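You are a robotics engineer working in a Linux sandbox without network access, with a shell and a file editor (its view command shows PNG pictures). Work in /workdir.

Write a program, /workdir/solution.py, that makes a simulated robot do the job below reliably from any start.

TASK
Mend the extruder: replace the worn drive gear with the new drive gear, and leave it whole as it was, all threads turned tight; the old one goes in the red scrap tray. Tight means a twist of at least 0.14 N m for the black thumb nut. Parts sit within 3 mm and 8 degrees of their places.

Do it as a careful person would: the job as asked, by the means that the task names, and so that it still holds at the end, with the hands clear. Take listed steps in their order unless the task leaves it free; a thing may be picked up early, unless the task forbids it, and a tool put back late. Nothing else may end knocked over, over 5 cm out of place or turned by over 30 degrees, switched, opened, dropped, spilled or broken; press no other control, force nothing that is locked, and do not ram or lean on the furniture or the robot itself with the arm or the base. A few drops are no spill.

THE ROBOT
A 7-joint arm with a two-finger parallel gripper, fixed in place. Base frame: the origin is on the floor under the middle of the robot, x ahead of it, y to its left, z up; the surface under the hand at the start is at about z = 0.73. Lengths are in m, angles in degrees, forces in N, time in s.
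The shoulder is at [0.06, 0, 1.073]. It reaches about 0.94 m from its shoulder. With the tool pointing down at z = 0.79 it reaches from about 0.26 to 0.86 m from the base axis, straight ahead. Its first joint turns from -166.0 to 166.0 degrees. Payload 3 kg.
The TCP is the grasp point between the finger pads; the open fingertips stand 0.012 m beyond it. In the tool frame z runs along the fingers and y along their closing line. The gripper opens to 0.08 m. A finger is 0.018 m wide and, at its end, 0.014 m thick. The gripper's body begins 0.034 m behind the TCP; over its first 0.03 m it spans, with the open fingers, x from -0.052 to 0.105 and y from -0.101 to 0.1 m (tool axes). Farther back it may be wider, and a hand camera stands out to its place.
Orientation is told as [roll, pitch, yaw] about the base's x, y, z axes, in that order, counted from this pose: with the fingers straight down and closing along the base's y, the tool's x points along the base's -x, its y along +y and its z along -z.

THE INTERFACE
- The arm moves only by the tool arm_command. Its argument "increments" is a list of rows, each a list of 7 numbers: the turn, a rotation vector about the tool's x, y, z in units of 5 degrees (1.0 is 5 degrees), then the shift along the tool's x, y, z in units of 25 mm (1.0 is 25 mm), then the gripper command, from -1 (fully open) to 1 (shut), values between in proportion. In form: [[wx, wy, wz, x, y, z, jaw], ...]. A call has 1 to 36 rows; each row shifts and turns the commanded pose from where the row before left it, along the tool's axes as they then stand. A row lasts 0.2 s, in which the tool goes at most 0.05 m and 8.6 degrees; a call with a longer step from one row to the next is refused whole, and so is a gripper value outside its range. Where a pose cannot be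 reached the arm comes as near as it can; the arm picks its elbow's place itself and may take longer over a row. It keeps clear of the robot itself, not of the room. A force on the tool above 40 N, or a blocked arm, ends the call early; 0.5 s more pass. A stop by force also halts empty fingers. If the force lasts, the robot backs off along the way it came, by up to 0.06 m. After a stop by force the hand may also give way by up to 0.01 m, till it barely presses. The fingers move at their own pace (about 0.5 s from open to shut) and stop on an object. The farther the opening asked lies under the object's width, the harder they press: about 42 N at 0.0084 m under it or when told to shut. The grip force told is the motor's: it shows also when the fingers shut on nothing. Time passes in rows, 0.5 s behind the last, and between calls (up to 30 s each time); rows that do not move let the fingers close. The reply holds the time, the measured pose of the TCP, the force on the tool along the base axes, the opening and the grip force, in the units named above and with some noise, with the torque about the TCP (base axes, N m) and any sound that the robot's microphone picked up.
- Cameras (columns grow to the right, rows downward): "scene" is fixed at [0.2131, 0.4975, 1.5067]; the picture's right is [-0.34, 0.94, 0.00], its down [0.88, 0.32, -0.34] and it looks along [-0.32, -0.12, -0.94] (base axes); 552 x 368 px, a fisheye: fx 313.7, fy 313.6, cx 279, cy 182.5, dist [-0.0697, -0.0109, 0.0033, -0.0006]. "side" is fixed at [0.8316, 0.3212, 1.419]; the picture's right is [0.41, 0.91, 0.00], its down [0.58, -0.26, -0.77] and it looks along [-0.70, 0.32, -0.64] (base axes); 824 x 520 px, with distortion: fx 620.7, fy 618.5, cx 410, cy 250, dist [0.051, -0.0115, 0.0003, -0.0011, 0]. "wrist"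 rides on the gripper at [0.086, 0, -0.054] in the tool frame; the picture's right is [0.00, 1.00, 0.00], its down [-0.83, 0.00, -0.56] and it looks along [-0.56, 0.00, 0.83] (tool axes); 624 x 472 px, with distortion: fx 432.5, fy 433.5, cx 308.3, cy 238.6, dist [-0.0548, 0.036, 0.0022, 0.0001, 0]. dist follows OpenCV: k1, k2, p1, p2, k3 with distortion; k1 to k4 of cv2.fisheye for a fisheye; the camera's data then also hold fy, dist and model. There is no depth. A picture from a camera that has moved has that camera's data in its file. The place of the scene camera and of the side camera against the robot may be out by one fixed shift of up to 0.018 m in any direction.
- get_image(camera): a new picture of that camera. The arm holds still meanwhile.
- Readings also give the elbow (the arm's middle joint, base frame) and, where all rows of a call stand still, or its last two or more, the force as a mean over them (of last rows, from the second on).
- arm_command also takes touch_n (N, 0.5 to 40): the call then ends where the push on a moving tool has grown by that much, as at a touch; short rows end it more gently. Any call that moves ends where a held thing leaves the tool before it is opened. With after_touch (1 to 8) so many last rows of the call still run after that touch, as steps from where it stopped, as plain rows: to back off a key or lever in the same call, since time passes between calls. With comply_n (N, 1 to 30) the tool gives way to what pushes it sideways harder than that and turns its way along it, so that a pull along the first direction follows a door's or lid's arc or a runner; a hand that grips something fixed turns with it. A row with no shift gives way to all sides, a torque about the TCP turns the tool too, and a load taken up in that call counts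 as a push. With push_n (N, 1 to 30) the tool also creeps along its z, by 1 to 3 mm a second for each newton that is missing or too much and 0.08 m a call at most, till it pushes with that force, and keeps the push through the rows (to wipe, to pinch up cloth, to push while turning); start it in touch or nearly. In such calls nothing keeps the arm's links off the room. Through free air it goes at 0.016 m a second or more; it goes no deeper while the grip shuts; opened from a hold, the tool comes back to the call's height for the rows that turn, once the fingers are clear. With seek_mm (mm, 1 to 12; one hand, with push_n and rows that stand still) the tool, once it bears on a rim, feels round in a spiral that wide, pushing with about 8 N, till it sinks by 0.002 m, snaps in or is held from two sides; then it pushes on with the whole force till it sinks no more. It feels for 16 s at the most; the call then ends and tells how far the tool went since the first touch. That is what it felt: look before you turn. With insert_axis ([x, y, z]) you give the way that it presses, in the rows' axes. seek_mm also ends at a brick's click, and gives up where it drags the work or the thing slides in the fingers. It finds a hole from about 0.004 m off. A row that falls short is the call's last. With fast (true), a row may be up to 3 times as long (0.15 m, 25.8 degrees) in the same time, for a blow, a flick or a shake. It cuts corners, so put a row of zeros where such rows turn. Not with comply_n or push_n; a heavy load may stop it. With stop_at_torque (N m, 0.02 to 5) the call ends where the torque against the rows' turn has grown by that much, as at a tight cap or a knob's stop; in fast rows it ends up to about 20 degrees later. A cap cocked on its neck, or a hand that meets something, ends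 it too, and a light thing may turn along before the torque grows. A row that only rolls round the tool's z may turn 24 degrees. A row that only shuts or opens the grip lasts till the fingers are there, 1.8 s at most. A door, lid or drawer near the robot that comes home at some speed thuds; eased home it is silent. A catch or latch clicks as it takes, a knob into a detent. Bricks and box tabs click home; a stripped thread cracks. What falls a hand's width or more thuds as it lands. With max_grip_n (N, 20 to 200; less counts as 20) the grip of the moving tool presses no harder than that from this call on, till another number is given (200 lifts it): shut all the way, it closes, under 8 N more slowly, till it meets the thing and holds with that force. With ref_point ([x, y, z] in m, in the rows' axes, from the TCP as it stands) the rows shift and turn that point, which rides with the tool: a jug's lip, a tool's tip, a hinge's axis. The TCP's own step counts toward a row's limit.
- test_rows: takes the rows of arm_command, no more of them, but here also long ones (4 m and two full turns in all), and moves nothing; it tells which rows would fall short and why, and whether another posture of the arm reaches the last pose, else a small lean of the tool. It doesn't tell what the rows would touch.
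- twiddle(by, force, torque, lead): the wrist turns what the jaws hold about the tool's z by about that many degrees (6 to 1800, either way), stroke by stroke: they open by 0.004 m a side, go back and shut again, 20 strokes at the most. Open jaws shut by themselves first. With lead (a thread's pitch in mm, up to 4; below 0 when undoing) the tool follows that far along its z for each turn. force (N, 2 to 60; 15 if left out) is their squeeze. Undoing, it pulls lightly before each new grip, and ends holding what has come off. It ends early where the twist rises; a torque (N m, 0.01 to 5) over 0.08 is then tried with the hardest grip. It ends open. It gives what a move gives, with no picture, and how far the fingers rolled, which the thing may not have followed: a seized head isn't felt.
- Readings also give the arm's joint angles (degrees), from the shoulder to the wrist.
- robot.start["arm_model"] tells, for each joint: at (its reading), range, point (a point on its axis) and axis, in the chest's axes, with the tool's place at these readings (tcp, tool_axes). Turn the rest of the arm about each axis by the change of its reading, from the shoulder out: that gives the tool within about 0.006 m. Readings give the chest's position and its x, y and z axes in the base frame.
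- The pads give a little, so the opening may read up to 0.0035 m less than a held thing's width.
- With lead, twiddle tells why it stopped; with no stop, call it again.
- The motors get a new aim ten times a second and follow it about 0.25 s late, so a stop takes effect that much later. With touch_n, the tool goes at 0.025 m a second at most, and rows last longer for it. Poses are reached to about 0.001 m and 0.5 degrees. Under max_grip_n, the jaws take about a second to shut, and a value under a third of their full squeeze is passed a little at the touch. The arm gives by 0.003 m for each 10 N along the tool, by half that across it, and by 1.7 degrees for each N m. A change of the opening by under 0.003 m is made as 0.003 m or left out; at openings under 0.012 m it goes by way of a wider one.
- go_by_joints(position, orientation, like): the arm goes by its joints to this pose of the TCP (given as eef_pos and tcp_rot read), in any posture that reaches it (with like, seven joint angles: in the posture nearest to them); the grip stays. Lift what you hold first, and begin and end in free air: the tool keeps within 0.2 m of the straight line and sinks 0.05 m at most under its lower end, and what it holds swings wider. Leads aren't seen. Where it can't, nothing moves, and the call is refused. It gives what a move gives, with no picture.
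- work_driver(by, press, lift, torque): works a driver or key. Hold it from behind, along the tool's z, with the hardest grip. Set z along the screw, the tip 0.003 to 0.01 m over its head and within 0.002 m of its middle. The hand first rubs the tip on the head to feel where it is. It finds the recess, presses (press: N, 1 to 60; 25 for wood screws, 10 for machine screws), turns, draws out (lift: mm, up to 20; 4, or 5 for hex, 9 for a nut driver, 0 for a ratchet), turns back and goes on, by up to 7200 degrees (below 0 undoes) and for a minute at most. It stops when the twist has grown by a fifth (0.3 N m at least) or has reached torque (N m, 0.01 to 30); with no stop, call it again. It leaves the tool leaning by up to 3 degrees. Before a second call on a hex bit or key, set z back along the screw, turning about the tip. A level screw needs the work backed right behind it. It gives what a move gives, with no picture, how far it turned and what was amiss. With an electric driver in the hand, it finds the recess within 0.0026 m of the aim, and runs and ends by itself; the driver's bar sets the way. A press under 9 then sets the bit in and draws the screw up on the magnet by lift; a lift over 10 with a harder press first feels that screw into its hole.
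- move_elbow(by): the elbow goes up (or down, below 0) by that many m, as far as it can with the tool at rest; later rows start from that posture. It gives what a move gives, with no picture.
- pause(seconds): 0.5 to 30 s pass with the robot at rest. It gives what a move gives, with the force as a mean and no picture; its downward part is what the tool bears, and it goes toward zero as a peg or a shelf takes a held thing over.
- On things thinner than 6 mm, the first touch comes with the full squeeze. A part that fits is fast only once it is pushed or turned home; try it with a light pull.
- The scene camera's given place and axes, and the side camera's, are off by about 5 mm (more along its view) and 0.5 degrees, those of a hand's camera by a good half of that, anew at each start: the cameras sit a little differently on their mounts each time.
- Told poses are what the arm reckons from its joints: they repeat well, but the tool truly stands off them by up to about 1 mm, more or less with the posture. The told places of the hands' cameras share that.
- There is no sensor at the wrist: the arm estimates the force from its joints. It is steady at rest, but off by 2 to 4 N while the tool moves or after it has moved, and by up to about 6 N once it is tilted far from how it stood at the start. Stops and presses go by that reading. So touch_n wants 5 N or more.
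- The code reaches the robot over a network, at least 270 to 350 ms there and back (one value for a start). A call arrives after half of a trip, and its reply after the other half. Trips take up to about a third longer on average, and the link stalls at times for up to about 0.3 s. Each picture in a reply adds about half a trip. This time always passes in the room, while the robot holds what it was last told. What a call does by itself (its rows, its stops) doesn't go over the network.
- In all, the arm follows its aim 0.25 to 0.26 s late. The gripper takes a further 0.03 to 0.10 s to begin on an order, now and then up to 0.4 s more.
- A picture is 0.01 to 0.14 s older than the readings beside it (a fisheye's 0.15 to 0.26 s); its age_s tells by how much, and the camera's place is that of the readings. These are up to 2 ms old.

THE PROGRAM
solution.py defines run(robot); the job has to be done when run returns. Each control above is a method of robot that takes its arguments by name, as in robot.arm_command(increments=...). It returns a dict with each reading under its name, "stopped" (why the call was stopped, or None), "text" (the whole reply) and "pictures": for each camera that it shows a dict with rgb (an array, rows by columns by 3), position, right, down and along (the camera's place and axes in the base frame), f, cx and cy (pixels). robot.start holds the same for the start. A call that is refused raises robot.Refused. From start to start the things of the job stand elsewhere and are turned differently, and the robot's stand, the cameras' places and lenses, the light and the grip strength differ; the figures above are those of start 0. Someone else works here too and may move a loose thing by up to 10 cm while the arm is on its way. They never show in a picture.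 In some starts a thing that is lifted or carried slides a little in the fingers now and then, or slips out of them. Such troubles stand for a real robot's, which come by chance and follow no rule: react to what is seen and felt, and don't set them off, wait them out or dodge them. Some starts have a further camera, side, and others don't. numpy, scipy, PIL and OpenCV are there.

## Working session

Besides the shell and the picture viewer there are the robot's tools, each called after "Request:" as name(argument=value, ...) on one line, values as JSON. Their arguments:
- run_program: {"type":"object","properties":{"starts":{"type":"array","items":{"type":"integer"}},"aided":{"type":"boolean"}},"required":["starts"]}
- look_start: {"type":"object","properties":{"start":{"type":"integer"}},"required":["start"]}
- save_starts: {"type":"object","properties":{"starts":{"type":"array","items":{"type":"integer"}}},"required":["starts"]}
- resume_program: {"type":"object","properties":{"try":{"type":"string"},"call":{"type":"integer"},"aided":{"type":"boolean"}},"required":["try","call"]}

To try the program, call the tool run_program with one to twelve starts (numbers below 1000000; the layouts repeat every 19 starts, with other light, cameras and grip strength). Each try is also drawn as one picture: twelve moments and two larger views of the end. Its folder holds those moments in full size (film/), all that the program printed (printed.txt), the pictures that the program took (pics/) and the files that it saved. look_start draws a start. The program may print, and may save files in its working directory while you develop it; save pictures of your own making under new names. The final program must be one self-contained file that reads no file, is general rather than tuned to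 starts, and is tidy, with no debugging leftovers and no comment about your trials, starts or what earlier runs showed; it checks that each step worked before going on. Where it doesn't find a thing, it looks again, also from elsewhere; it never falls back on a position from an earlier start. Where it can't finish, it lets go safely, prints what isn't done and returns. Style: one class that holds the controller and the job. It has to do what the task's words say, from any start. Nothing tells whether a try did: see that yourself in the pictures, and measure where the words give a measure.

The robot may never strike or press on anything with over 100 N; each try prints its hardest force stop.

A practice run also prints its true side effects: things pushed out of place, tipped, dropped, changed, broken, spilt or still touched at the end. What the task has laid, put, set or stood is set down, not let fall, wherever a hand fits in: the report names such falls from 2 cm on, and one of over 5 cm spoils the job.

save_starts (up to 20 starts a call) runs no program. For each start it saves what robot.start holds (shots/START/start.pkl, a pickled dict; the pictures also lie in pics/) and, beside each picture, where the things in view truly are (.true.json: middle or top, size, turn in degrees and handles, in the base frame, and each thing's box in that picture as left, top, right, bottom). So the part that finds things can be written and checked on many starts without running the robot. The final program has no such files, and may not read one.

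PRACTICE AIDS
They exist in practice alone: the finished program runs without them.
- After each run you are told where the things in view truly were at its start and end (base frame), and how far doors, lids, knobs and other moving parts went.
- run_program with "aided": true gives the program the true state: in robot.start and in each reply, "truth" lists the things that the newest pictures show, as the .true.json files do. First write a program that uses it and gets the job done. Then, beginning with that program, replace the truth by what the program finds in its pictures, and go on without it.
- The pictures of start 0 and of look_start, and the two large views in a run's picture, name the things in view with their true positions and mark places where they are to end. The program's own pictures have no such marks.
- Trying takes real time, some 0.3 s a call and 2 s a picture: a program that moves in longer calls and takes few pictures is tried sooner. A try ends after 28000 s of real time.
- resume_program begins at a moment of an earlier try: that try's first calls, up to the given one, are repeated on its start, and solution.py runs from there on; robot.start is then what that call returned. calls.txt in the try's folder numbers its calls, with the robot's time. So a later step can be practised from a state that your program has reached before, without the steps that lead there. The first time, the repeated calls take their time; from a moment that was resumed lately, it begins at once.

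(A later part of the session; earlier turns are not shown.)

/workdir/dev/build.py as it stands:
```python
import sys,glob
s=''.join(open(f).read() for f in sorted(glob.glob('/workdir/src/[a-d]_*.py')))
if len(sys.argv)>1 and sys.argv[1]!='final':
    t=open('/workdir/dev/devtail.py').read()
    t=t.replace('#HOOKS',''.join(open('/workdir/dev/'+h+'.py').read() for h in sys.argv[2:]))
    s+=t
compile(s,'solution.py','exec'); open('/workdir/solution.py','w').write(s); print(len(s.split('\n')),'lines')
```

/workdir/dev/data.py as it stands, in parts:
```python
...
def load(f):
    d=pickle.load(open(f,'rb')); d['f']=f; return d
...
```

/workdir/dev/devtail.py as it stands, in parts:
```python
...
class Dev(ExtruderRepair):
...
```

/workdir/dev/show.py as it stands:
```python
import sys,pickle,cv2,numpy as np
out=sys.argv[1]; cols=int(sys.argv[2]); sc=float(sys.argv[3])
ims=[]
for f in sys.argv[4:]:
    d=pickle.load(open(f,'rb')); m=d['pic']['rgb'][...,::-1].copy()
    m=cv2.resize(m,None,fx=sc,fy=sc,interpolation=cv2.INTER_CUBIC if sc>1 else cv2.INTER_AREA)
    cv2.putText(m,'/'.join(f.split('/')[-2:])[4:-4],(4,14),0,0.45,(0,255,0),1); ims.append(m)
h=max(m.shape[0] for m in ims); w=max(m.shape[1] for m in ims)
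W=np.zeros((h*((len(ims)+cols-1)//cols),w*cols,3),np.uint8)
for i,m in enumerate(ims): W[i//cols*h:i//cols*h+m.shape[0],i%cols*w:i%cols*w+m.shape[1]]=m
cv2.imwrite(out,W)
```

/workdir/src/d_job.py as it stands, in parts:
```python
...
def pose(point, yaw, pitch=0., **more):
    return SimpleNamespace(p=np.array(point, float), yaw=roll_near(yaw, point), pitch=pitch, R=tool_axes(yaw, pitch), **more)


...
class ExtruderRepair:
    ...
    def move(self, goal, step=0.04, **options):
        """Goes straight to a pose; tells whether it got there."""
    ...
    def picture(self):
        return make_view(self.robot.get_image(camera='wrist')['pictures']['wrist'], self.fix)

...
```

```bash
cd /workdir && export OMP_NUM_THREADS=1; f(){ cut -c1-220 runs/017_start$1/log.txt | grep -v "touch_down" | awk -v a=$2 -v b=$3 '$1>=a && $1<=b'; echo; }; f 40 435 480; f 49 190 215; f 49 455 495; f 56 300 325; f 56 630 652; f 56 760 780; grep -h "force" runs/017_start{39,56}/log.txt | cut -c1-250
```

```text
 439.4 #248   picture 22
 439.4 #248   track first thumb nut loose [0.0737, 0.6095, 0.7368] tilt 0 yaw 86 | true err [0.7, 0.5, -0.1] tilt 0 yaw 43.0
 439.4 #248   > grasp first thumb nut pose([0.0737, 0.6096, 0.7436] y146 p0)
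 446.0 #252   < grasp True first thumb nut held [0.0737, 0.6095, 0.7368] tilt 0 yaw 86 | true err [0.7, 0.5, -0.1] tilt 0 yaw 43.0
 447.8 #253  < pick_up True 
 447.8 #253  > mount
 449.2 #255      ~ [] stopped in row 8: the held thing left the tool; the commanded pose is now the measured one [0.0485, 0.6567, 0.8433] F [0.3, -0.4, -0.1] w 0.0
 454.3 #257   LOST FROM JAWS first thumb nut 0.0 mount
 454.3 #257  < mount False 
 454.3 #257  > search first thumb nut
 454.3 #257   > glance [0.049, 0.657, 0.91] 90.9781 first thumb nut
 459.4 #260    picture 23
 459.4 #260    found first thumb nut loose [0.0804, 0.7125, 0.7368] tilt 0 yaw 135 | true err [28.4, 138.5, -3.1] tilt 90 yaw -3.0
 459.4 #260   > inspect first thumb nut
 463.4 #263    picture 24
 463.4 #263    track first thumb nut lost [0.0804, 0.7125, 0.7368] tilt 0 yaw 135 | true err [28.4, 138.5, -3.1] tilt 90 yaw -3.0
 463.4 #263    GONE first thumb nut
 463.4 #263   > glance [0.059, 0.689, 0.94] 100.1858 first thumb nut
 467.3 #266    picture 25
 467.3 #266    found first thumb nut loose [0.0738, 0.7088, 0.7383] tilt 40 yaw 121 | true err [21.8, 134.8, -1.7] tilt 90 yaw -3.0
 467.3 #266   > inspect first thumb nut
 471.4 #269    picture 26
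 471.4 #269    track first thumb nut loose [0.0738, 0.7088, 0.7383] tilt 40 yaw 121 | true err [21.8, 134.8, -1.7] tilt 90 yaw -3.0
 471.4 #269  < search None first thumb nut loose [0.0738, 0.7088, 0.7383] tilt 40 yaw 121 | true err [21.8, 134.8, -1.7] tilt 90 yaw -3.0
 471.4 #269  > pick_up first thumb nut
 471.4 #269   > plan_grip first thumb nut
 471.4 #269 > withdraw

 191.1 #104    > comes_free
 192.7 #105    < comes_free True 
 192.7 #105   < unscrew True 
 194.4 #106  < take_off True 
 194.4 #106  > park
 194.4 #107      ~ ['heard: thud'] stopped in row 21: the held thing left the tool; the commanded pose is now the measured one [0.4781, -0.354, 0.8422] F [-0.8, 0.1, 0.7] w 0.0
 202.5 #109   LOST FROM JAWS first thumb nut 0.0 park
 202.5 #109  > search first thumb nut
 202.5 #109   > glance [0.478, -0.354, 0.91] -40.2650 first thumb nut
 205.9 #112    picture 11
 205.9 #112    found first thumb nut loose [0.4729, -0.3403, 0.7392] tilt 90 yaw 126 | true err [0.9, -1.3, -0.8] tilt 90 yaw 37.0
 205.9 #112   > inspect first thumb nut
 211.2 #115    picture 12
 211.2 #115    track first thumb nut loose [0.4722, -0.3405, 0.7392] tilt 90 yaw 126 | true err [0.2, -1.5, -0.8] tilt 90 yaw 37.0
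 211.2 #115  < search None first thumb nut loose [0.4722, -0.3405, 0.7392] tilt 90 yaw 126 | true err [0.2, -1.5, -0.8] tilt 90 yaw 37.0
 211.2 #115 > remove second thumb nut
 211.2 #115  > take_off second thumb nut

 458.1 #252   picture 24
 458.1 #252   track first thumb nut loose [0.4728, -0.34, 0.7392] tilt 90 yaw 125 | true err [0.8, -1.0, -0.8] tilt 90 yaw 37.0
 458.1 #252   > grasp first thumb nut pose([0.4712, -0.3377, 0.7432] y35 p0)
 468.7 #259    LOST FROM JAWS first thumb nut 0.0138 grasp
 468.7 #259   < grasp False first thumb nut lost [0.4725, -0.3395, 0.7392] tilt 90 yaw 125 | true err [0.5, -3.5, -0.8] tilt 90 yaw 36.0
 468.7 #259  < pick_up False 
 468.7 #259  > search first thumb nut
 468.7 #259   > glance [0.471, -0.337, 0.91] -39.3781 first thumb nut
 474.1 #262    picture 25
 474.1 #262    found first thumb nut loose [0.4728, -0.3364, 0.7392] tilt 90 yaw 126 | true err [0.8, -0.4, -0.8] tilt 90 yaw 36.0
 474.1 #262   > inspect first thumb nut
 479.4 #265    picture 26
 479.4 #265    track first thumb nut loose [0.4724, -0.3363, 0.7392] tilt 90 yaw 125 | true err [0.4, -0.3, -0.8] tilt 90 yaw 36.0
 479.4 #265  < search None first thumb nut loose [0.4724, -0.3363, 0.7392] tilt 90 yaw 125 | true err [0.4, -0.3, -0.8] tilt 90 yaw 36.0
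 479.4 #265  > pick_up first thumb nut
 479.4 #265   > plan_grip first thumb nut
 479.4 #265   < plan_grip (pose([0.4708, -0.3341, 0.7432] y35 p0 room 0.0235), 0.0330) 
 484.7 #269   picture 27
 484.7 #269   track first thumb nut loose [0.4727, -0.3357, 0.7392] tilt 90 yaw 124 | true err [0.7, 0.3, -0.8] tilt 90 yaw 36.0
 484.7 #269   > grasp first thumb nut pose([0.4712, -0.3334, 0.7432] y34 p0)
 494.5 #275    LOST FROM JAWS first thumb nut 0.0138 grasp
 494.5 #275   < grasp False first thumb nut lost [0.4725, -0.3354, 0.7392] tilt 90 yaw 124 | true err [1.5, -2.4, -0.8] tilt 90 yaw 35.0
 494.5 #275  < pick_up False 
 494.5 #275  > search first thumb nut
 494.5 #275   > glance [0.471, -0.333, 0.91] -39.0260 first thumb nut

 300.0 #165    < comes_free True 
 300.0 #165   < unscrew True 
 301.7 #166  < take_off True 
 301.7 #166  > park
 308.5 #169   picture 13
 308.5 #169   > put pose([0.5518, 0.3943, 0.7437] y55 p0 room 0.0275) 0
 312.8 #172    LOST FROM JAWS second thumb nut 0.0 put
 312.8 #172  > search second thumb nut
 312.8 #172   > glance [0.553, 0.395, 0.91] 38.6971 second thumb nut
 316.4 #175    picture 14
 316.4 #175    found second thumb nut loose [0.5826, 0.3641, 0.74] tilt 90 yaw -176 | true err [1.6, 0.1, -0.0] tilt 90 yaw 94.0
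 316.4 #175   > inspect second thumb nut
 320.8 #178    picture 15
 320.8 #178    track second thumb nut loose [0.5822, 0.3639, 0.74] tilt 90 yaw -177 | true err [1.2, -0.1, -0.0] tilt 90 yaw 94.0
 320.8 #178  < search None second thumb nut loose [0.5822, 0.3639, 0.74] tilt 90 yaw -177 | true err [1.2, -0.1, -0.0] tilt 90 yaw 94.0
 320.8 #178 > remove cover
 320.8 #178  > take_off cover

 632.9 #348    picture 30
 632.9 #348   < check_stud 0.0000 first thumb nut on [0.5226, 0.5605, 0.8133] tilt 0 yaw -35 | true err [0.6, -0.5, 0.3] tilt 0 yaw -147.0
 632.9 #348  < mount True 
 632.9 #348 > install second thumb nut
 632.9 #348  > pick_up second thumb nut
 632.9 #348   > plan_grip second thumb nut
 632.9 #348   < plan_grip (pose([0.5796, 0.3639, 0.744] y96 p0 room 0.0500), 0.0330) 
 638.3 #352   picture 31
 638.3 #352   track second thumb nut loose [0.5819, 0.3639, 0.74] tilt 90 yaw -177 | true err [0.9, -0.1, -0.0] tilt 90 yaw 94.0
 638.3 #352   > grasp second thumb nut pose([0.5791, 0.3637, 0.744] y93 p0)
 643.5 #356       ~ [] stopped in row 1: the force on the tool passed its limit at 53 N (the readings are from after the stop); the commanded pose is now the measured one [0.579, 0.3633, 0.7441] F [-1.1, 1.3, 2.0] w 0.01
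 647.5 #358    LOST FROM JAWS second thumb nut 0.0137 grasp
 647.5 #358   < grasp False second thumb nut lost [0.5817, 0.3639, 0.74] tilt 90 yaw -177 | true err [2.7, -0.1, -0.0] tilt 90 yaw 93.0
 647.5 #358  < pick_up False 
 647.5 #358  > search second thumb nut
 647.5 #358   > glance [0.579, 0.364, 0.91] 35.0245 second thumb nut

 766.0 #439    LOST FROM JAWS second thumb nut 0.0137 grasp
 766.0 #439   < grasp False second thumb nut lost [0.5697, 0.3644, 0.74] tilt 90 yaw 178 | true err [3.7, -0.6, -0.0] tilt 90 yaw 88.0
 766.0 #439  < pick_up False 
 766.0 #439  > search second thumb nut
 766.0 #439   > glance [0.567, 0.364, 0.91] 35.7136 second thumb nut
 770.7 #442    picture 47
 770.7 #442    found second thumb nut loose [0.4943, 0.5391, 0.744] tilt 90 yaw 1 | true err [-27.7, -21.9, -69.0] tilt 0 yaw -147.0
 770.7 #442   > inspect second thumb nut
 770.7 #443    picture 48
 770.7 #443    track second thumb nut loose [0.4943, 0.5391, 0.744] tilt 90 yaw 1 | true err [-27.7, -21.9, -69.0] tilt 0 yaw -147.0
 770.7 #443  < search None second thumb nut loose [0.4943, 0.5391, 0.744] tilt 90 yaw 1 | true err [-27.7, -21.9, -69.0] tilt 0 yaw -147.0
 770.7 #443  > pick_up second thumb nut
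 770.7 #443   > plan_grip second thumb nut
 770.7 #443 > withdraw

 340.7 #185      ~ [] stopped in row 8: the force on the tool passed its limit at 40 N (the readings are from after the stop); the commanded pose is now the measured one [0.3191, 0.7227, 0.8217] F [0.4, 3.3, -3.2] w 0.0047
 643.5 #356       ~ [] stopped in row 1: the force on the tool passed its limit at 53 N (the readings are from after the stop); the commanded pose is now the measured one [0.579, 0.3633, 0.7441] F [-1.1, 1.3, 2.0] w 0.0137
```

```bash
cd /workdir && export OMP_NUM_THREADS=1; python dev/rep.py 3 0.85 runs/017_start40/v02[3-6]* runs/017_start56/v047* runs/017_start43/v003*
```

```text
(no output)
```

View /workdir/dev/a.png

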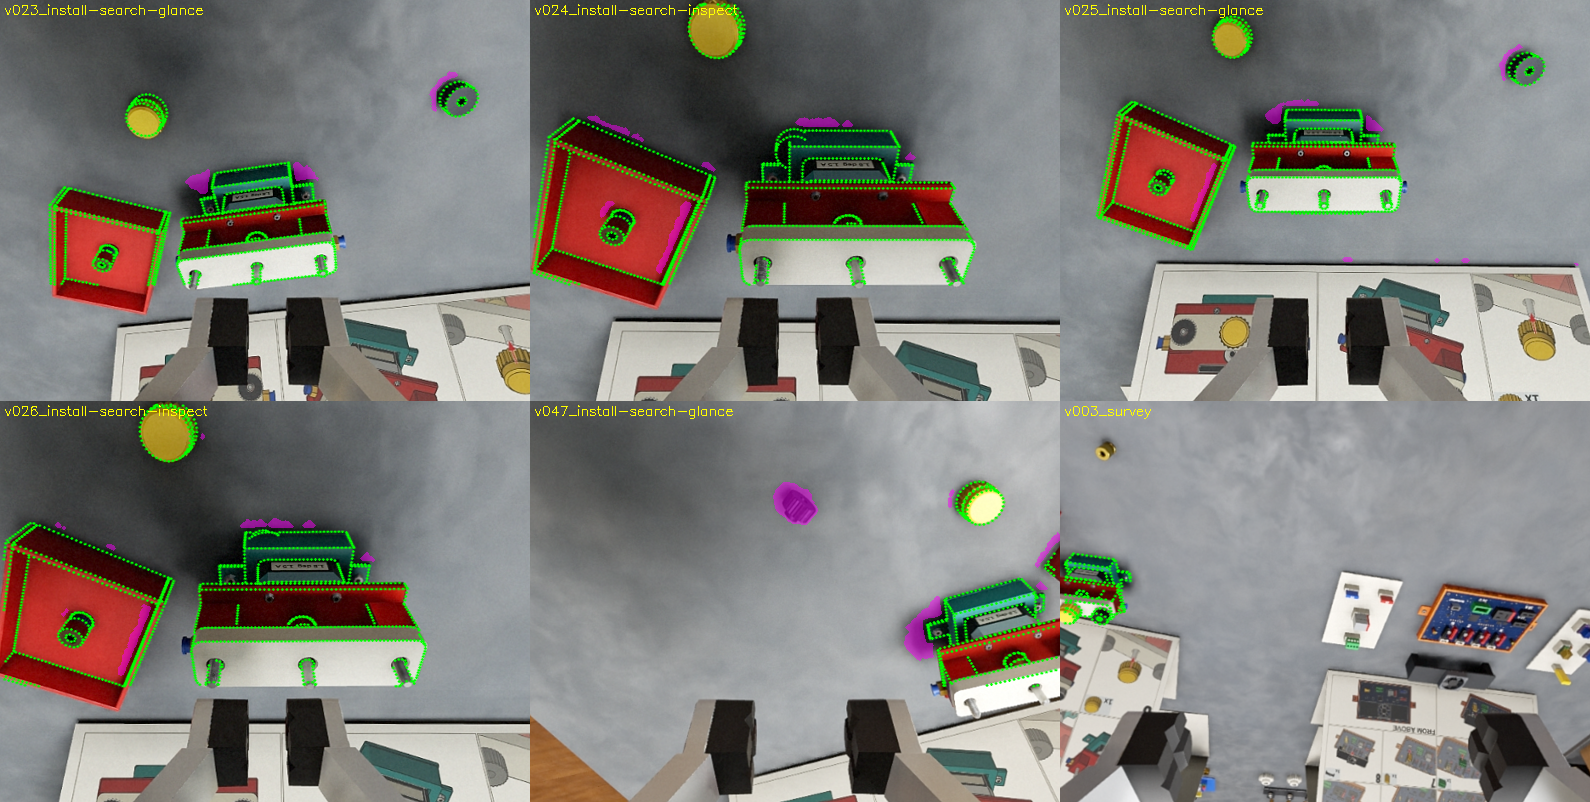

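```bash
cd /workdir && export OMP_NUM_THREADS=1; cut -c1-260 runs/017_start43/log.txt | head -40; cut -c1-200 runs/017_start43/calls.txt | head -20; grep -c "reach" runs/017_*/log.txt
```

```text
   0.0 #0 > survey
   0.0 #0  > find_extruder
   4.4 #2   picture 0
   4.4 #3      ~ ["out of reach, approached as far as the arm can: row 3 (row 3: the arm would meet the robot's body; short by 0."]  [-0.0755, 0.4128, 1.1135] F [-0.9, 0.7, -1.3] w 0.08
   8.3 #4   picture 1
   8.3 #5      ~ ["out of reach, approached as far as the arm can: row 1 (row 1: the arm would meet the robot's body; short by 0."]  [-0.0762, 0.4128, 1.1132] F [-0.8, 0.7, -1.3] w 0.08
  12.0 #6      ~ ["out of reach, approached as far as the arm can: row 1 (row 1: the arm would meet the robot's body; short by 0."]  [-0.0762, 0.4128, 1.1132] F [-0.9, 0.6, -1.1] w 0.08
  13.0 #7   picture 2
  13.0 #7  < find_extruder (view, view) 
  13.0 #8     ~ ["out of reach, approached as far as the arm can: row 1 (row 1: the arm would meet the robot's body; short by 0."]  [-0.0762, 0.4128, 1.1132] F [-0.8, 0.6, -1.2] w 0.08
  14.7 #9  picture 3
  14.7 #10     ~ ["out of reach, approached as far as the arm can: row 1 (row 1: the arm would meet the robot's body; short by 0."]  [-0.0762, 0.4128, 1.1132] F [-0.8, 0.6, -1.2] w 0.08
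  16.4 #11  picture 4
  16.4 #12     ~ ["out of reach, approached as far as the arm can: row 1 (row 1: the arm would meet the robot's body; short by 0."]  [-0.0762, 0.4128, 1.1132] F [-0.8, 0.6, -1.2] w 0.08
  17.9 #13  picture 5
  17.9 #14     ~ ["out of reach, approached as far as the arm can: row 1 (row 1: the arm would meet the robot's body; short by 0."]  [-0.0762, 0.4128, 1.1132] F [-0.8, 0.6, -1.2] w 0.08
  19.6 #15  picture 6
  19.6 #16     ~ ["out of reach, approached as far as the arm can: row 1 (row 1: the arm would meet the robot's body; short by 0."]  [-0.0762, 0.4128, 1.1132] F [-0.8, 0.6, -1.2] w 0.08
  21.2 #17  picture 7
  21.2 #17  > feel_knob
  23.4 #19      ~ ["out of reach, approached as far as the arm can: row 1 (row 1: the arm would meet the robot's body; short by 0."]  [-0.0762, 0.4128, 1.1132] F [-0.7, 0.7, -1.2] w 0.0
  24.5 #19   > touch_down 0.8229
  58.2 #24   < touch_down 0.8183 
  58.2 #24  < feel_knob 0.8183 
  59.3 #25  > search scrap tray
  59.3 #25   > glance [0.165, 0.697, 0.921] 97.1229 scrap tray
  61.8 #27       ~ ["out of reach, approached as far as the arm can: row 1 (row 1: the arm would meet the robot's body; short by 0."]  [-0.0688, 0.4171, 0.9199] F [-1.9, 2.0, -0.3] w 0.0
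  63.0 #28    picture 8
  63.0 #28   > glance [0.16, 0.736, 0.901] 7.1229 scrap tray
  63.0 #29       ~ ["out of reach, approached as far as the arm can: row 1 (row 1: the arm would meet the robot's body; short by 0."]  [-0.0689, 0.417, 0.9199] F [-1.9, 2.0, -0.3] w 0.0
  64.9 #30    picture 9
  64.9 #30   > glance [0.16, 0.736, 0.901] 187.1229 scrap tray
  64.9 #31       ~ ["out of reach, approached as far as the arm can: row 1 (row 1: the arm would meet the robot's body; short by 0."]  [-0.0689, 0.417, 0.9199] F [-1.9, 1.9, -0.2] w 0.0
  66.9 #32    picture 10
  66.9 #32   > glance [0.181, 0.568, 0.961] 97.1229 scrap tray
  69.0 #34       ~ ["out of reach, approached as far as the arm can: row 1 (row 1: the arm would meet the robot's body; short by 0."]  [-0.0689, 0.4168, 0.9607] F [-0.9, 2.4, -2.3] w 0.0
  70.0 #35    picture 11
  70.0 #35   > glance [0.16, 0.736, 0.861] 252.1229 scrap tray
  70.0 #36       ~ ["out of reach, approached as far as the arm can: row 1 (row 1: the arm would meet the robot's body; short by 0."]  [-0.0689, 0.4168, 0.9607] F [-0.9, 2.5, -2.3] w 0.0
  72.1 #37    picture 12
1 4.4 s arm_command
2 4.8 s get_image
3 8.3 s arm_command
4 8.6 s get_image
5 12.0 s arm_command
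6 13.0 s arm_command
7 13.4 s get_image
8 14.7 s arm_command
9 15.1 s get_image
10 16.4 s arm_command
11 16.7 s get_image
12 17.9 s arm_command
13 18.3 s get_image
14 19.6 s arm_command
15 19.9 s get_image
16 21.2 s arm_command
17 21.5 s get_image
18 23.4 s arm_command
19 24.5 s arm_command
20 32.6 s arm_command
runs/017_start32/log.txt:0
runs/017_start33/log.txt:0
runs/017_start34/log.txt:0
runs/017_start36/log.txt:0
runs/017_start39/log.txt:0
runs/017_start40/log.txt:0
runs/017_start42/log.txt:0
runs/017_start43/log.txt:23
runs/017_start46/log.txt:0
runs/017_start48/log.txt:0
runs/017_start49/log.txt:0
runs/017_start56/log.txt:0
```

View /workdir/runs/017_start43/film.png

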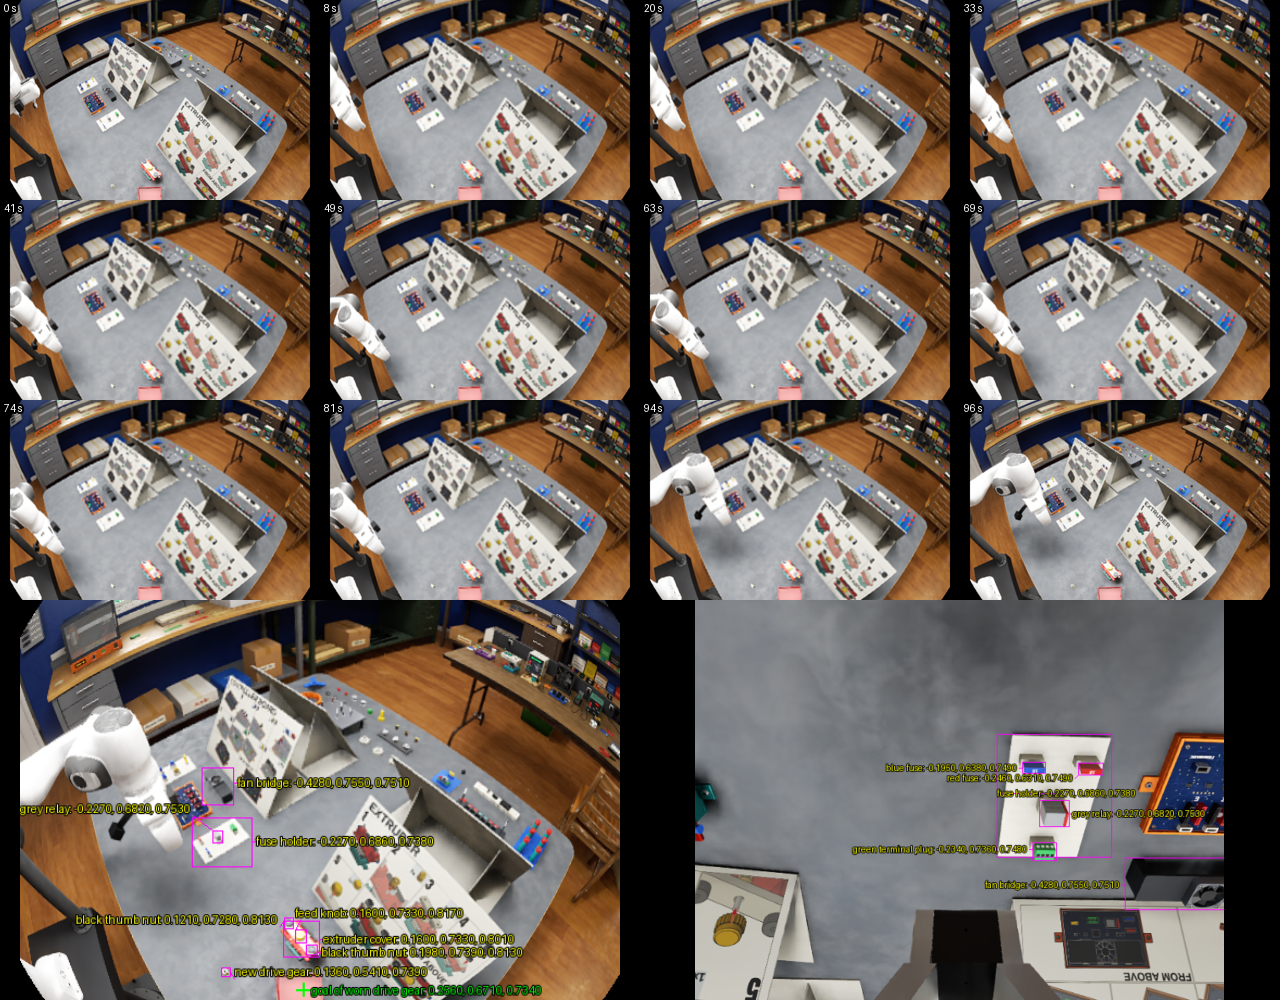

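```bash
cd /workdir && export OMP_NUM_THREADS=1; python - <<'EOF'
import pickle,numpy as np
for s in range(19):
    d=pickle.load(open(f'shots/{s}/start.pkl','rb'))
    print(s,d['eef_pos'],d['tcp_rot'],d['joint angles'],'elbow',d['elbow'],'scene',np.round(d['pictures']['scene']['position'],2),list(d['pictures']))
EOF
cat runs/017_start43/pics/000_scene.json | head -30; grep -n "def scan" -A28 dev/aid1.py | head -60; head -c 1500 runs/014_start24/printed.txt; ls runs/017_start43/pics | head
```

```text
0 [-0.0527, 0.4112, 1.0999] [0.0, 0.0, -0.1] [72.9, -25.8, 29.2, 137.4, 13.5, 66.1, 94.1] elbow [0.0, -0.058, 1.3889] scene [0.21 0.5  1.51] ['scene', 'wrist', 'side']
1 [0.2002, 0.4893, 1.1118] [0.0, 0.0, 0.0] [73.6, -8.3, 0.4, 122.0, 0.1, 66.2, 73.9] elbow [0.0699, 0.0349, 1.3979] scene [ 0.41 -0.63  1.53] ['scene', 'wrist', 'side']
2 [0.2288, 0.429, 1.0347] [0.0, 0.0, 0.0] [67.7, -12.3, 0.8, 138.1, 0.1, 54.2, 68.4] elbow [0.0639, 0.013, 1.3991] scene [0.06 0.51 1.36] ['scene', 'wrist', 'side']
3 [0.4033, 0.2696, 1.0498] [0.0, 0.0, 0.0] [36.3, -17.7, 1.8, 141.1, 0.7, 56.6, 37.7] elbow [0.044, -0.0081, 1.3989] scene [0.06 0.65 1.51] ['scene', 'wrist', 'side']
4 [0.3634, -0.1022, 1.0568] [0.0, 0.0, 0.0] [-6.7, -42.2, -11.3, 158.3, -8.4, 63.6, -11.4] elbow [-0.0932, 0.0021, 1.361] scene [0.24 0.64 1.36] ['scene', 'wrist', 'side']
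5 [0.1957, 0.339, 1.0146] [0.1, -0.2, 0.1] [68.1, -28.5, 0.1, 156.0, -0.1, 52.3, 68.2] elbow [0.0309, -0.072, 1.39] scene [0.21 0.65 1.35] ['scene', 'wrist', 'side']
6 [0.0174, 0.3763, 1.1061] [0.0, 0.0, -0.1] [64.9, -35.9, 27.3, 143.8, 16.7, 69.7, 81.8] elbow [-0.028, -0.0979, 1.3719] scene [0.21 0.51 1.51] ['scene', 'wrist', 'side']
7 [-0.0388, 0.4941, 1.0853] [0.1, 0.0, 0.0] [57.9, -10.9, 41.5, 125.7, 8.1, 62.8, 95.2] elbow [0.0141, 0.03, 1.395] scene [0.22 0.65 1.35] ['scene', 'wrist', 'side']
8 [0.0417, 0.4448, 1.0527] [0.0, 0.1, -0.1] [59.6, -19.2, 31.2, 139.1, 11.7, 58.1, 83.2] elbow [0.0039, -0.01, 1.3951] scene [ 0.4  -0.49  1.35] ['scene', 'wrist', 'side']
9 [0.0124, 0.3983, 1.0211] [0.0, 0.0, 0.0] [59.7, -27.1, 36.5, 148.9, 19.3, 55.0, 81.7] elbow [-0.0249, -0.048, 1.3849] scene [ 0.41 -0.64  1.35] ['scene', 'wrist', 'side']
10 [0.3854, -0.1362, 1.0112] [0.0, 0.0, -0.1] [-21.6, -30.6, -1.2, 158.2, -0.8, 52.3, -22.0] elbow [-0.024, 0.0311, 1.387] scene [ 0.41 -0.65  1.51] ['scene', 'wrist', 'side']
11 [0.4254, -0.2337, 1.0391] [-0.1, -0.1, 0.0] [13.2, -24.2, -43.8, 141.9, -19.7, 57.6, -17.2] elbow [-0.0001, -0.073, 1.386] scene [ 0.23 -0.48  1.52] ['scene', 'wrist', 'side']
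12 [-0.0716, 0.4737, 1.0647] [-0.1, 0.0, 0.1] [56.3, -13.4, 47.1, 129.7, 11.3, 60.1, 96.8] elbow [-0.0012, 0.018, 1.3932] scene [0.22 0.64 1.35] ['scene', 'wrist', 'side']
13 [0.1643, 0.4158, 1.0181] [0.0, 0.0, -0.1] [74.5, -16.6, 1.4, 145.0, 0.5, 51.6, 75.6] elbow [0.055, -0.0099, 1.3992] scene [0.22 0.65 1.35] ['scene', 'wrist', 'side']
14 [0.2987, 0.4734, 1.1003] [0.0, 0.0, -0.1] [61.3, -4.2, 1.9, 119.1, 0.2, 65.0, 63.2] elbow [0.086, 0.0531, 1.3941] scene [ 0.24 -0.64  1.52] ['scene', 'wrist', 'side']
15 [-0.0627, 0.4661, 1.0345] [0.0, 0.0, 0.1] [47.0, -15.6, 55.8, 133.8, 15.6, 56.1, 92.8] elbow [-0.017, 0.017, 1.3898] scene [ 0.39 -0.64  1.35] ['scene', 'wrist', 'side']
16 [0.3475, -0.2542, 1.097] [0.1, 0.1, 0.1] [-22.9, -31.6, -16.6, 144.4, -9.4, 66.4, -33.4] elbow [-0.0399, 0.016, 1.3839] scene [0.39 0.63 1.37] ['scene', 'wrist', 'side']
17 [0.2183, 0.4682, 1.1111] [0.0, 0.0, 0.0] [71.2, -10.8, 0.1, 124.8, 0.0, 66.0, 71.3] elbow [0.067, 0.0209, 1.399] scene [ 0.24 -0.49  1.52] ['scene', 'wrist', 'side']
18 [0.0927, 0.3947, 1.0374] [0.0, 0.0, 0.0] [73.8, -24.7, 11.1, 148.9, 5.6, 55.6, 80.8] elbow [0.028, -0.052, 1.3939] scene [0.23 0.64 1.51] ['scene', 'wrist', 'side']
{"position": [0.3877, 0.6575, 1.5109], "right": [0.5246, 0.8513, 0.0], "down": [0.6349, -0.3913, -0.6661], "along": [-0.5671, 0.3495, -0.7458], "f": 313.7, "cx": 279.0, "cy": 182.5, "fy": 313.6, "dist": [-0.0697, -0.0109, 0.0033, -0.0006], "model": "fisheye", "age_s": 0.21}  26.9 knob top | [0.1607, 0.7338, 0.8374] [0.0, -0.1, -172.0] F [-1.3, -1.1, 0.1] w 0.0 31.3 j7 -100.6 stopped in row 7: the force on the tool changed by as much as was aske
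  36.8 grasp knob | [0.1597, 0.7331, 0.822] [0.4, 0.2, -172.0] F [-0.4, -0.8, 0.0] w 0.0232 39.4 j7 -99.9 
       inhand grasp knob [0.3 0.1 5. ] tilt 0 w 0.0232
       38.6 ['heard: pop']
  38.6 lifted knob | [0.1607, 0.733, 0.8351] [0.1, 0.2, -172.0] F [-0.2, -1.4, -1.2] w 0.0232 40.3 j7 -100.0 
       inhand lift knob [0.3 0.  6.1] tilt 0 w 0.0232
  38.6 park knob -0.04 -0.1 0.015 90.0 | [0.1607, 0.733, 0.8351] [0.1, 0.2, -172.0] F [-0.2, -1.4, -1.2] w 0.0232 40.3 j7 -100.0 
       inhand over knob [-0.9 -0.2  5.4] tilt 1 w 0.0232
       inhand low knob [-0.2 -0.   5.7] tilt 1 w 0.0232
  49.0 put knob dz 0.0001 | [0.1351, 0.6294, 0.7441] [0.0, -0.2, 98.0] F [-1.6, 0.2, 1.0] w 0.0232 39.8 j7 -17.4 stopped in row 11: the force on the tool changed by as much as was ask
        [0.135, 0.629, 0.739] 0
  63.0 grasp nut0 | [0.1212, 0.7278, 0.8203] [0.3, 0.1, 15.4] F [-0.4, 1.8, 0.3] w 0.019 39.8 j7 61.7 
       inhand grasp nut0 [-0.8 -0.1  7.3] tilt 0 w 0.019
  66.0 undo 0 [0.122 0.728 0.813] -113.0 | [0.1214, 0.7283, 0.8208] [0.0, 0.1, -104.7] F [-1.0, -0.6, 2.9] w 0.019 40.5 j7 -155.9 
 121.5 pull 0.0 | [0.1213, 0.7279, 0.8243] [0.0, 0.1, -104.4] F [-1.7, 4.3, -5.7] w 0.019 39.5 j7 -156.7 
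 130.2 undo 8 [0.122 0.728 0.818] 9.0 | [0.1214, 0.7275, 0.8252] [0.0, 0.0, -104.6] F [-2.9, -0.4, 0.2] w 0.0186 40.000_scene.json
000_scene.png
000_side.json
000_side.png
000_wrist.json
000_wrist.png
002_wrist.json
002_wrist.png
005_wrist.json
005_wrist.png
```

Request:
look_start(start=43)

```text
time: 0.0
eef_pos: [-0.1562, 0.3455, 1.1136]
tcp_rot: [0.0, 0.0, 0.1]
ft_force: [0.0, 0.0, 0.0]
wrist_torque: [0.0, -0.01, 0.01]
gripper_width: 0.08
grip_force: 0.0
joint angles: [57.8, -46.9, 51.7, 136.6, 35.7, 79.3, 91.0]
elbow: [-0.0989, -0.1309, 1.3259]
chest position: [0.0001, 0.0001, 1.073]
chest axes: [[1.0, 0.0004, 0.0], [-0.0004, 1.0, 0.0], [0.0, 0.0, 1.0]]
pictures: runs/018_start43/pics/000_scene.png, runs/018_start43/pics/000_wrist.png, runs/018_start43/pics/000_side.png
```

```bash
cd /workdir && python - <<'EOF'
import cv2,numpy as np
fs=['runs/018_start43/pics/000_scene.png','runs/018_start43/pics/000_side.png','start0/pics/000_scene.png','shots/5/pics/000_side.png']
ims=[cv2.resize(cv2.imread(f),(780,500)) for f in fs]
cv2.imwrite('dev/a.png',np.vstack([np.hstack(ims[:2]),np.hstack(ims[2:])]))
EOF
sed -n '/def run/,$p' dev/aid1.py | head -50; grep -n "scan" dev/aid1.py | head
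```

```text
    def run(s):
        s.on = dict(knob=True, nut0=True, nut1=True, cover=True, worn=True, new=False)
        a0 = azimuth(s.p)
        for da in (0, -32, 32, -64, 64):
            a = np.radians(a0 + da)
            s.move([0.06 + 0.45 * np.cos(a), 0.45 * np.sin(a), 1.10], a0 + da); s.look('scan')
            if 'knob' in s.truth and abs(wrap(azimuth(s.truth['knob']['c']) - a0 - da)) < 24: break
        c = s.truth['cover']; s.heading = c['yaw']
        s.origin = np.array([*np.mean([s.truth[k]['c'][:2] for k in ('cover', 'knob', 'nut0', 'nut1')], 0), TABLE])
        if (s.truth['nut0']['c'] - s.origin) @ rz(s.heading)[:, 0] > 0: s.truth['nut0'], s.truth['nut1'] = s.truth['nut1'], s.truth['nut0']
        y = lambda t: s.near(s.heading + t, s.origin)
        s.move(s.at(0, -0.17, 0.32), y(90)); s.look('over')
        s.move(s.at(0, -0.03, 0.22), y(90)); s.look('over')
        for t, z in ((90, 0.14), (20, 0.15), (170, 0.15), (250, 0.16)):
            s.spin(y(t)); s.move(s.at(0, 0, z), y(t)); s.look('cal')
        s.spin(y(180)); s.jaws(0); s.move(s.at(0, 0, 0.115), y(180)); s.move(s.at(0, 0, 0.10), y(180), step=0.002, touch_n=6); s.log('knob top')
        s.move(s.at(0, 0, 0.125), y(180))
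        def strip(k, f):
            try: f(); s.park(k)
            except Lost: pass
        strip('knob', lambda: s.take('knob', 0, 0.078, 180))
        strip('nut0', lambda: s.unscrew('nut0', -0.039))
        strip('nut1', lambda: s.unscrew('nut1', 0.039))
        strip('cover', lambda: s.take('cover', 0, 0.067, 180))
        for i in range(3):
            try:
                if i == 0: s.take('worn', 0, 0.047, 90)
                else: s.fetch('worn', 90)
                for _ in range(3):
                    t = s.truth['tray']; pts = s.obstacles(); best = None
                    for dx, dy in ((0, 0), (.02, 0), (-.02, 0), (0, .012), (0, -.012), (.02, .012), (-.02, .012), (.02, -.012), (-.02, -.012)):
                        p = np.array([*t['c'][:2], TABLE + 0.004 + 0.0175]) + rz(t['yaw']) @ [dx, dy, 0]
                        b = s.plan(pts, p, 0.024, s.heading + np.arange(0, 360, 15), y(90), (0, 10, -10, 18, -18))
                        if best is None or b[0] > best[0] + 0.0005: best = (*b, p)
                        if best[0] > 0.007: break
                    s.log('tray', np.round(best[:4], 4), best[4])
                    s.travel([best[4][0], best[4][1], TABLE + 0.14], best[2], best[3]); s.look('tray')
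                    if np.linalg.norm(s.truth['tray']['c'] - t['c']) < 0.003: break
                s.put(best[4], best[2], 0.024, best[3]); break
            except Lost: pass
        def build(k, like, f):
            for _ in range(3):
                try: s.fetch(k, like); f(); return
                except Lost: pass
        build('new', 90, lambda: (s.insert('new', 0, 0.047, y(90), 6), s.leave('new', 0.024)))
        build('cover', 180, lambda: (s.insert('cover', 0, 0.067, y(180), 6), s.leave('cover', 0.042)))
        build('nut0', 90, lambda: s.screw('nut0', -0.039))
        build('nut1', 90, lambda: s.screw('nut1', 0.039))
        build('knob', 90, lambda: (s.insert('knob', 0, 0.078, y(180), 28), s.leave('knob', 0.044)))
        s.move(s.at(0, -0.05, 0.22), y(90)); s.look('end')
267:            s.move([0.06 + 0.45 * np.cos(a), 0.45 * np.sin(a), 1.10], a0 + da); s.look('scan')
```

View /workdir/dev/a.png

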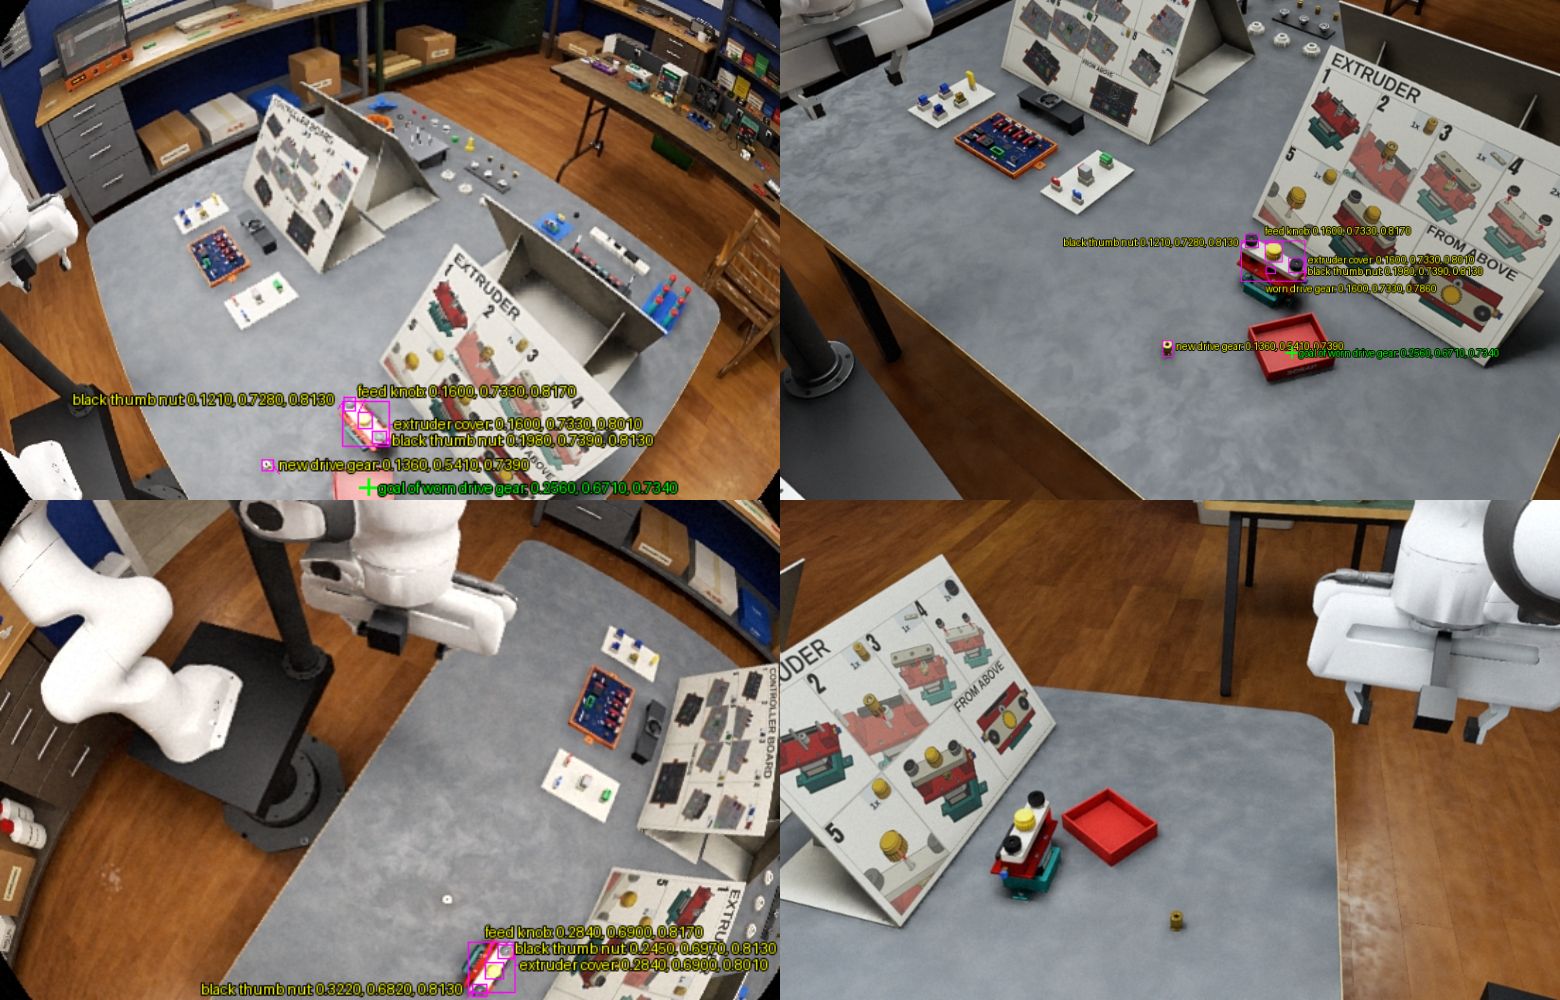

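```bash
cd /workdir && python - <<'EOF'
import json,numpy as np,cv2
def ray(f,u,v):
    c=json.load(open(f)); K=np.array([[c['f'],0,c['cx']],[0,c['fy'],c['cy']],[0,0,1]]); p=np.array([[[u,v]]],float)
    q=(cv2.fisheye.undistortPoints(p,K,np.array(c['dist'])) if c.get('model')=='fisheye' else cv2.undistortPoints(p,K,np.array(c['dist'])))[0,0]
    return np.array(c['position']),q[0]*np.array(c['right'])+q[1]*np.array(c['down'])+c['along']
def at(f,u,v,z):
    o,d=ray(f,u,v); return (o+d*(z-o[2])/d[2]).round(3)
print(at('runs/018_start43/pics/000_side.json',35*824/780,368*520/500,0.74), at('runs/018_start43/pics/000_scene.json',85*552/780,402*368/500,0.74), at('start0/pics/000_scene.json',307*552/780,160*368/500,0.74))
for z in (0.9,1.0,1.1,1.2,1.3): print(z,at('start0/pics/000_scene.json',252*552/780,0,z),at('runs/018_start43/pics/000_scene.json',0,315*368/500,z),at('runs/018_start43/pics/000_side.json',0,240*520/500,z))
EOF
cat > solution.py <<'EOF'
import numpy as np
from scipy.spatial.transform import Rotation as Rot
import pickle
def run(robot):
    print(robot.start['arm_model'])
    def show(t,r): print(t,r['eef_pos'],r['tcp_rot'],r['joint angles'],r['elbow'],r['stopped'],[x for x in r['text'].split('\n') if 'reach' in x])
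    for rows in ([[0,0,0,-12,8,4,-1]],[[0,0,0,-12,0,4,-1]],[[0,0,0,0,8,4,-1]]):
        print(robot.test_rows(increments=rows)['text'])
    for like in (None,[75,-10,0,125,0,60,0]):
        try:
            k=dict(like=like) if like else {}
            show('joints',robot.go_by_joints(position=[0.15,0.48,1.03],orientation=[0,0,80],**k))
        except robot.Refused as e: print('refused',e)
    for c in ('scene','side'): robot.get_image(camera=c)
EOF
```

```text
[-0.178  0.177  0.74 ] [-0.152  0.178  0.74 ] [-0.173  0.166  0.74 ]
0.9 [-0.501 -0.13   0.9  ] [-0.389 -0.001  0.9  ] [-0.257  0.225  0.9  ]
1.0 [-0.383 -0.027  1.   ] [-0.262  0.107  1.   ] [-0.132  0.216  1.   ]
1.1 [-0.266  0.077  1.1  ] [-0.135  0.215  1.1  ] [-0.007  0.206  1.1  ]
1.2 [-0.148  0.18   1.2  ] [-0.008  0.323  1.2  ] [0.118 0.197 1.2  ]
1.3 [-0.03   0.284  1.3  ] [0.12 0.43 1.3 ] [0.244 0.188 1.3  ]
```

Request:
run_program(starts=[43], aided=true)

```text
start 43: the program ran to its end; ended at 3 s after 7 calls; force stops 0; side effects: none; picture: runs/019_start43/film.png
truly, at the start (base frame, m): new drive gear middle [0.136, 0.541, 0.739], turned 173.0 degrees; extruder cover middle [0.16, 0.733, 0.801], turned 8.0 degrees; black thumb nut middle [0.121, 0.728, 0.813], turned 8.0 degrees; black thumb nut middle [0.198, 0.739, 0.813], turned 8.0 degrees; feed knob middle [0.16, 0.733, 0.817], turned 8.0 degrees; worn drive gear middle [0.16, 0.733, 0.786], turned 8.0 degrees; red scrap tray top [0.256, 0.671, 0.734], turned 62.0 degrees
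truly, at the end (base frame, m): new drive gear middle [0.136, 0.541, 0.739], turned 173.0 degrees; extruder cover middle [0.16, 0.733, 0.801], turned 8.0 degrees; black thumb nut middle [0.121, 0.728, 0.813], turned 8.0 degrees; black thumb nut middle [0.198, 0.739, 0.813], turned 8.0 degrees; feed knob middle [0.16, 0.733, 0.817], turned 8.0 degrees; worn drive gear middle [0.16, 0.733, 0.786], turned 8.0 degrees; red scrap tray top [0.256, 0.671, 0.734], turned 62.0 degrees
{'at': [57.76, -46.89, 51.7, 136.61, 35.67, 79.34, 90.98], 'range': [[-164.0, 164.0], [-99.0, 99.0], [-164.0, 164.0], [6.0, 174.0], [-164.0, 164.0], [-33.0, 179.0], [-209.0, 119.0]], 'point': [[0.06, 0.0, 0.0], [0.06, 0.0, 0.0], [-0.0631, -0.1951, 0.216], [-0.0992, -0.131, 0.2533], [-0.1544, 0.2578, 0.2478], [-0.1544, 0.2578, 0.2478], [-0.156, 0.3457, 0.1407]], 'axis': [[0.0, 0.0, 1.0], [-0.8459, 0.5334, 0.0], [-0.3894, -0.6175, 0.6834], [-0.8103, -0.1231, -0.573], [-0.0179, 0.9824, -0.1858], [-0.9998, -0.0182, 0.0001], [-0.0001, -0.0008, -1.0]], 'slides': [False, False, False, False, False, False, False], 'tcp': [-0.156, 0.3456, 0.0407], 'tool_axes': [[-1.0, -0.0011, 0.0001], [-0.0011, 1.0, -0.0008], [-0.0001, -0.0008, -1.0]]}
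would fall short: row 1 (row 1: the arm would meet the robot's body; short by 0.269 m and 0.0 degrees; another posture of the arm reaches the last pose)
would fall short: row 1 (row 1: the arm would meet the robot's body; short by 0.192 m and 0.0 degrees; another posture of the arm reaches the last pose)
every row is in reach
refused it found no way there; nothing moved
refused it found no way there; nothing moved
```

```bash
cd /workdir && cat > dev/h_mast.py <<'EOF'
def _run(s):
    def show(t): r=s.reading; print(t,r['eef_pos'],r['tcp_rot'],r['joint angles'],r['elbow'],[x[:150] for x in r['text'].split('\n') if 'reach' in x])
    s.move(pose([-0.4,0.45,1.12],60)); show('a')
    g=s.here; g.yaw=20; s.move(g); show('b')
    for p in (-45,-65,-85):
        g=s.here; g.pitch=p; g.yaw=20; s.move(g); show('c'); s.picture()
    s.robot.get_image(camera='scene')
Dev.run=_run
EOF
python dev/build.py dev h_mast
```

```text
1351 lines
```

Request:
run_program(starts=[43], aided=true)

```text
start 43: the program ran to its end; ended at 12 s after 9 calls; force stops 0; side effects: none; picture: runs/020_start43/film.png
truly, at the start (base frame, m): new drive gear middle [0.136, 0.541, 0.739], turned 173.0 degrees; extruder cover middle [0.16, 0.733, 0.801], turned 8.0 degrees; black thumb nut middle [0.121, 0.728, 0.813], turned 8.0 degrees; black thumb nut middle [0.198, 0.739, 0.813], turned 8.0 degrees; feed knob middle [0.16, 0.733, 0.817], turned 8.0 degrees; worn drive gear middle [0.16, 0.733, 0.786], turned 8.0 degrees; red scrap tray top [0.256, 0.671, 0.734], turned 62.0 degrees
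truly, at the end (base frame, m): new drive gear middle [0.136, 0.541, 0.739], turned 173.0 degrees; extruder cover middle [0.16, 0.733, 0.801], turned 8.0 degrees; black thumb nut middle [0.121, 0.728, 0.813], turned 8.0 degrees; black thumb nut middle [0.198, 0.739, 0.813], turned 8.0 degrees; feed knob middle [0.16, 0.733, 0.817], turned 8.0 degrees; worn drive gear middle [0.16, 0.733, 0.786], turned 8.0 degrees; red scrap tray top [0.256, 0.671, 0.734], turned 62.0 degrees; blue motor driver middle [-0.574, 0.591, 0.75], turned 8.0 degrees; red fuse middle [-0.246, 0.631, 0.749], turned 8.0 degrees; blue motor driver middle [-0.621, 0.585, 0.75], turned 8.0 degrees
a [-0.4006, 0.4502, 1.1202] [-0.1, 0.1, 60.1] [12.5, -39.4, 102.2, 88.2, 38.7, 83.8, 53.0] [-0.1668, 0.0331, 1.3059] []
b [-0.4003, 0.45, 1.1202] [0.3, 0.0, 19.9] [14.2, -45.0, 96.3, 88.2, 44.8, 86.5, 90.1] [-0.183, 0.023, 1.2902] []
c [-0.3995, 0.4506, 1.12] [-0.2, -45.1, 20.3] [8.6, -65.2, 94.9, 66.5, 20.1, 102.4, 94.3] [-0.2391, 0.0379, 1.1991] []
c [-0.3998, 0.4504, 1.1197] [-0.2, -64.7, 20.3] [6.5, -74.3, 93.1, 59.5, 9.7, 107.4, 92.2] [-0.2529, 0.047, 1.154] []
c [-0.3997, 0.4501, 1.12] [0.7, -85.2, 19.3] [6.3, -83.8, 90.3, 57.8, -1.4, 108.6, 88.4] [-0.2611, 0.048, 1.107] []
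time 11 calls 9 pictures 3 cpu 0
```

```bash
cd /workdir && python dev/show.py dev/a.png 3 0.85 runs/020_start43/v*.pkl
```

```text
(no output)
```

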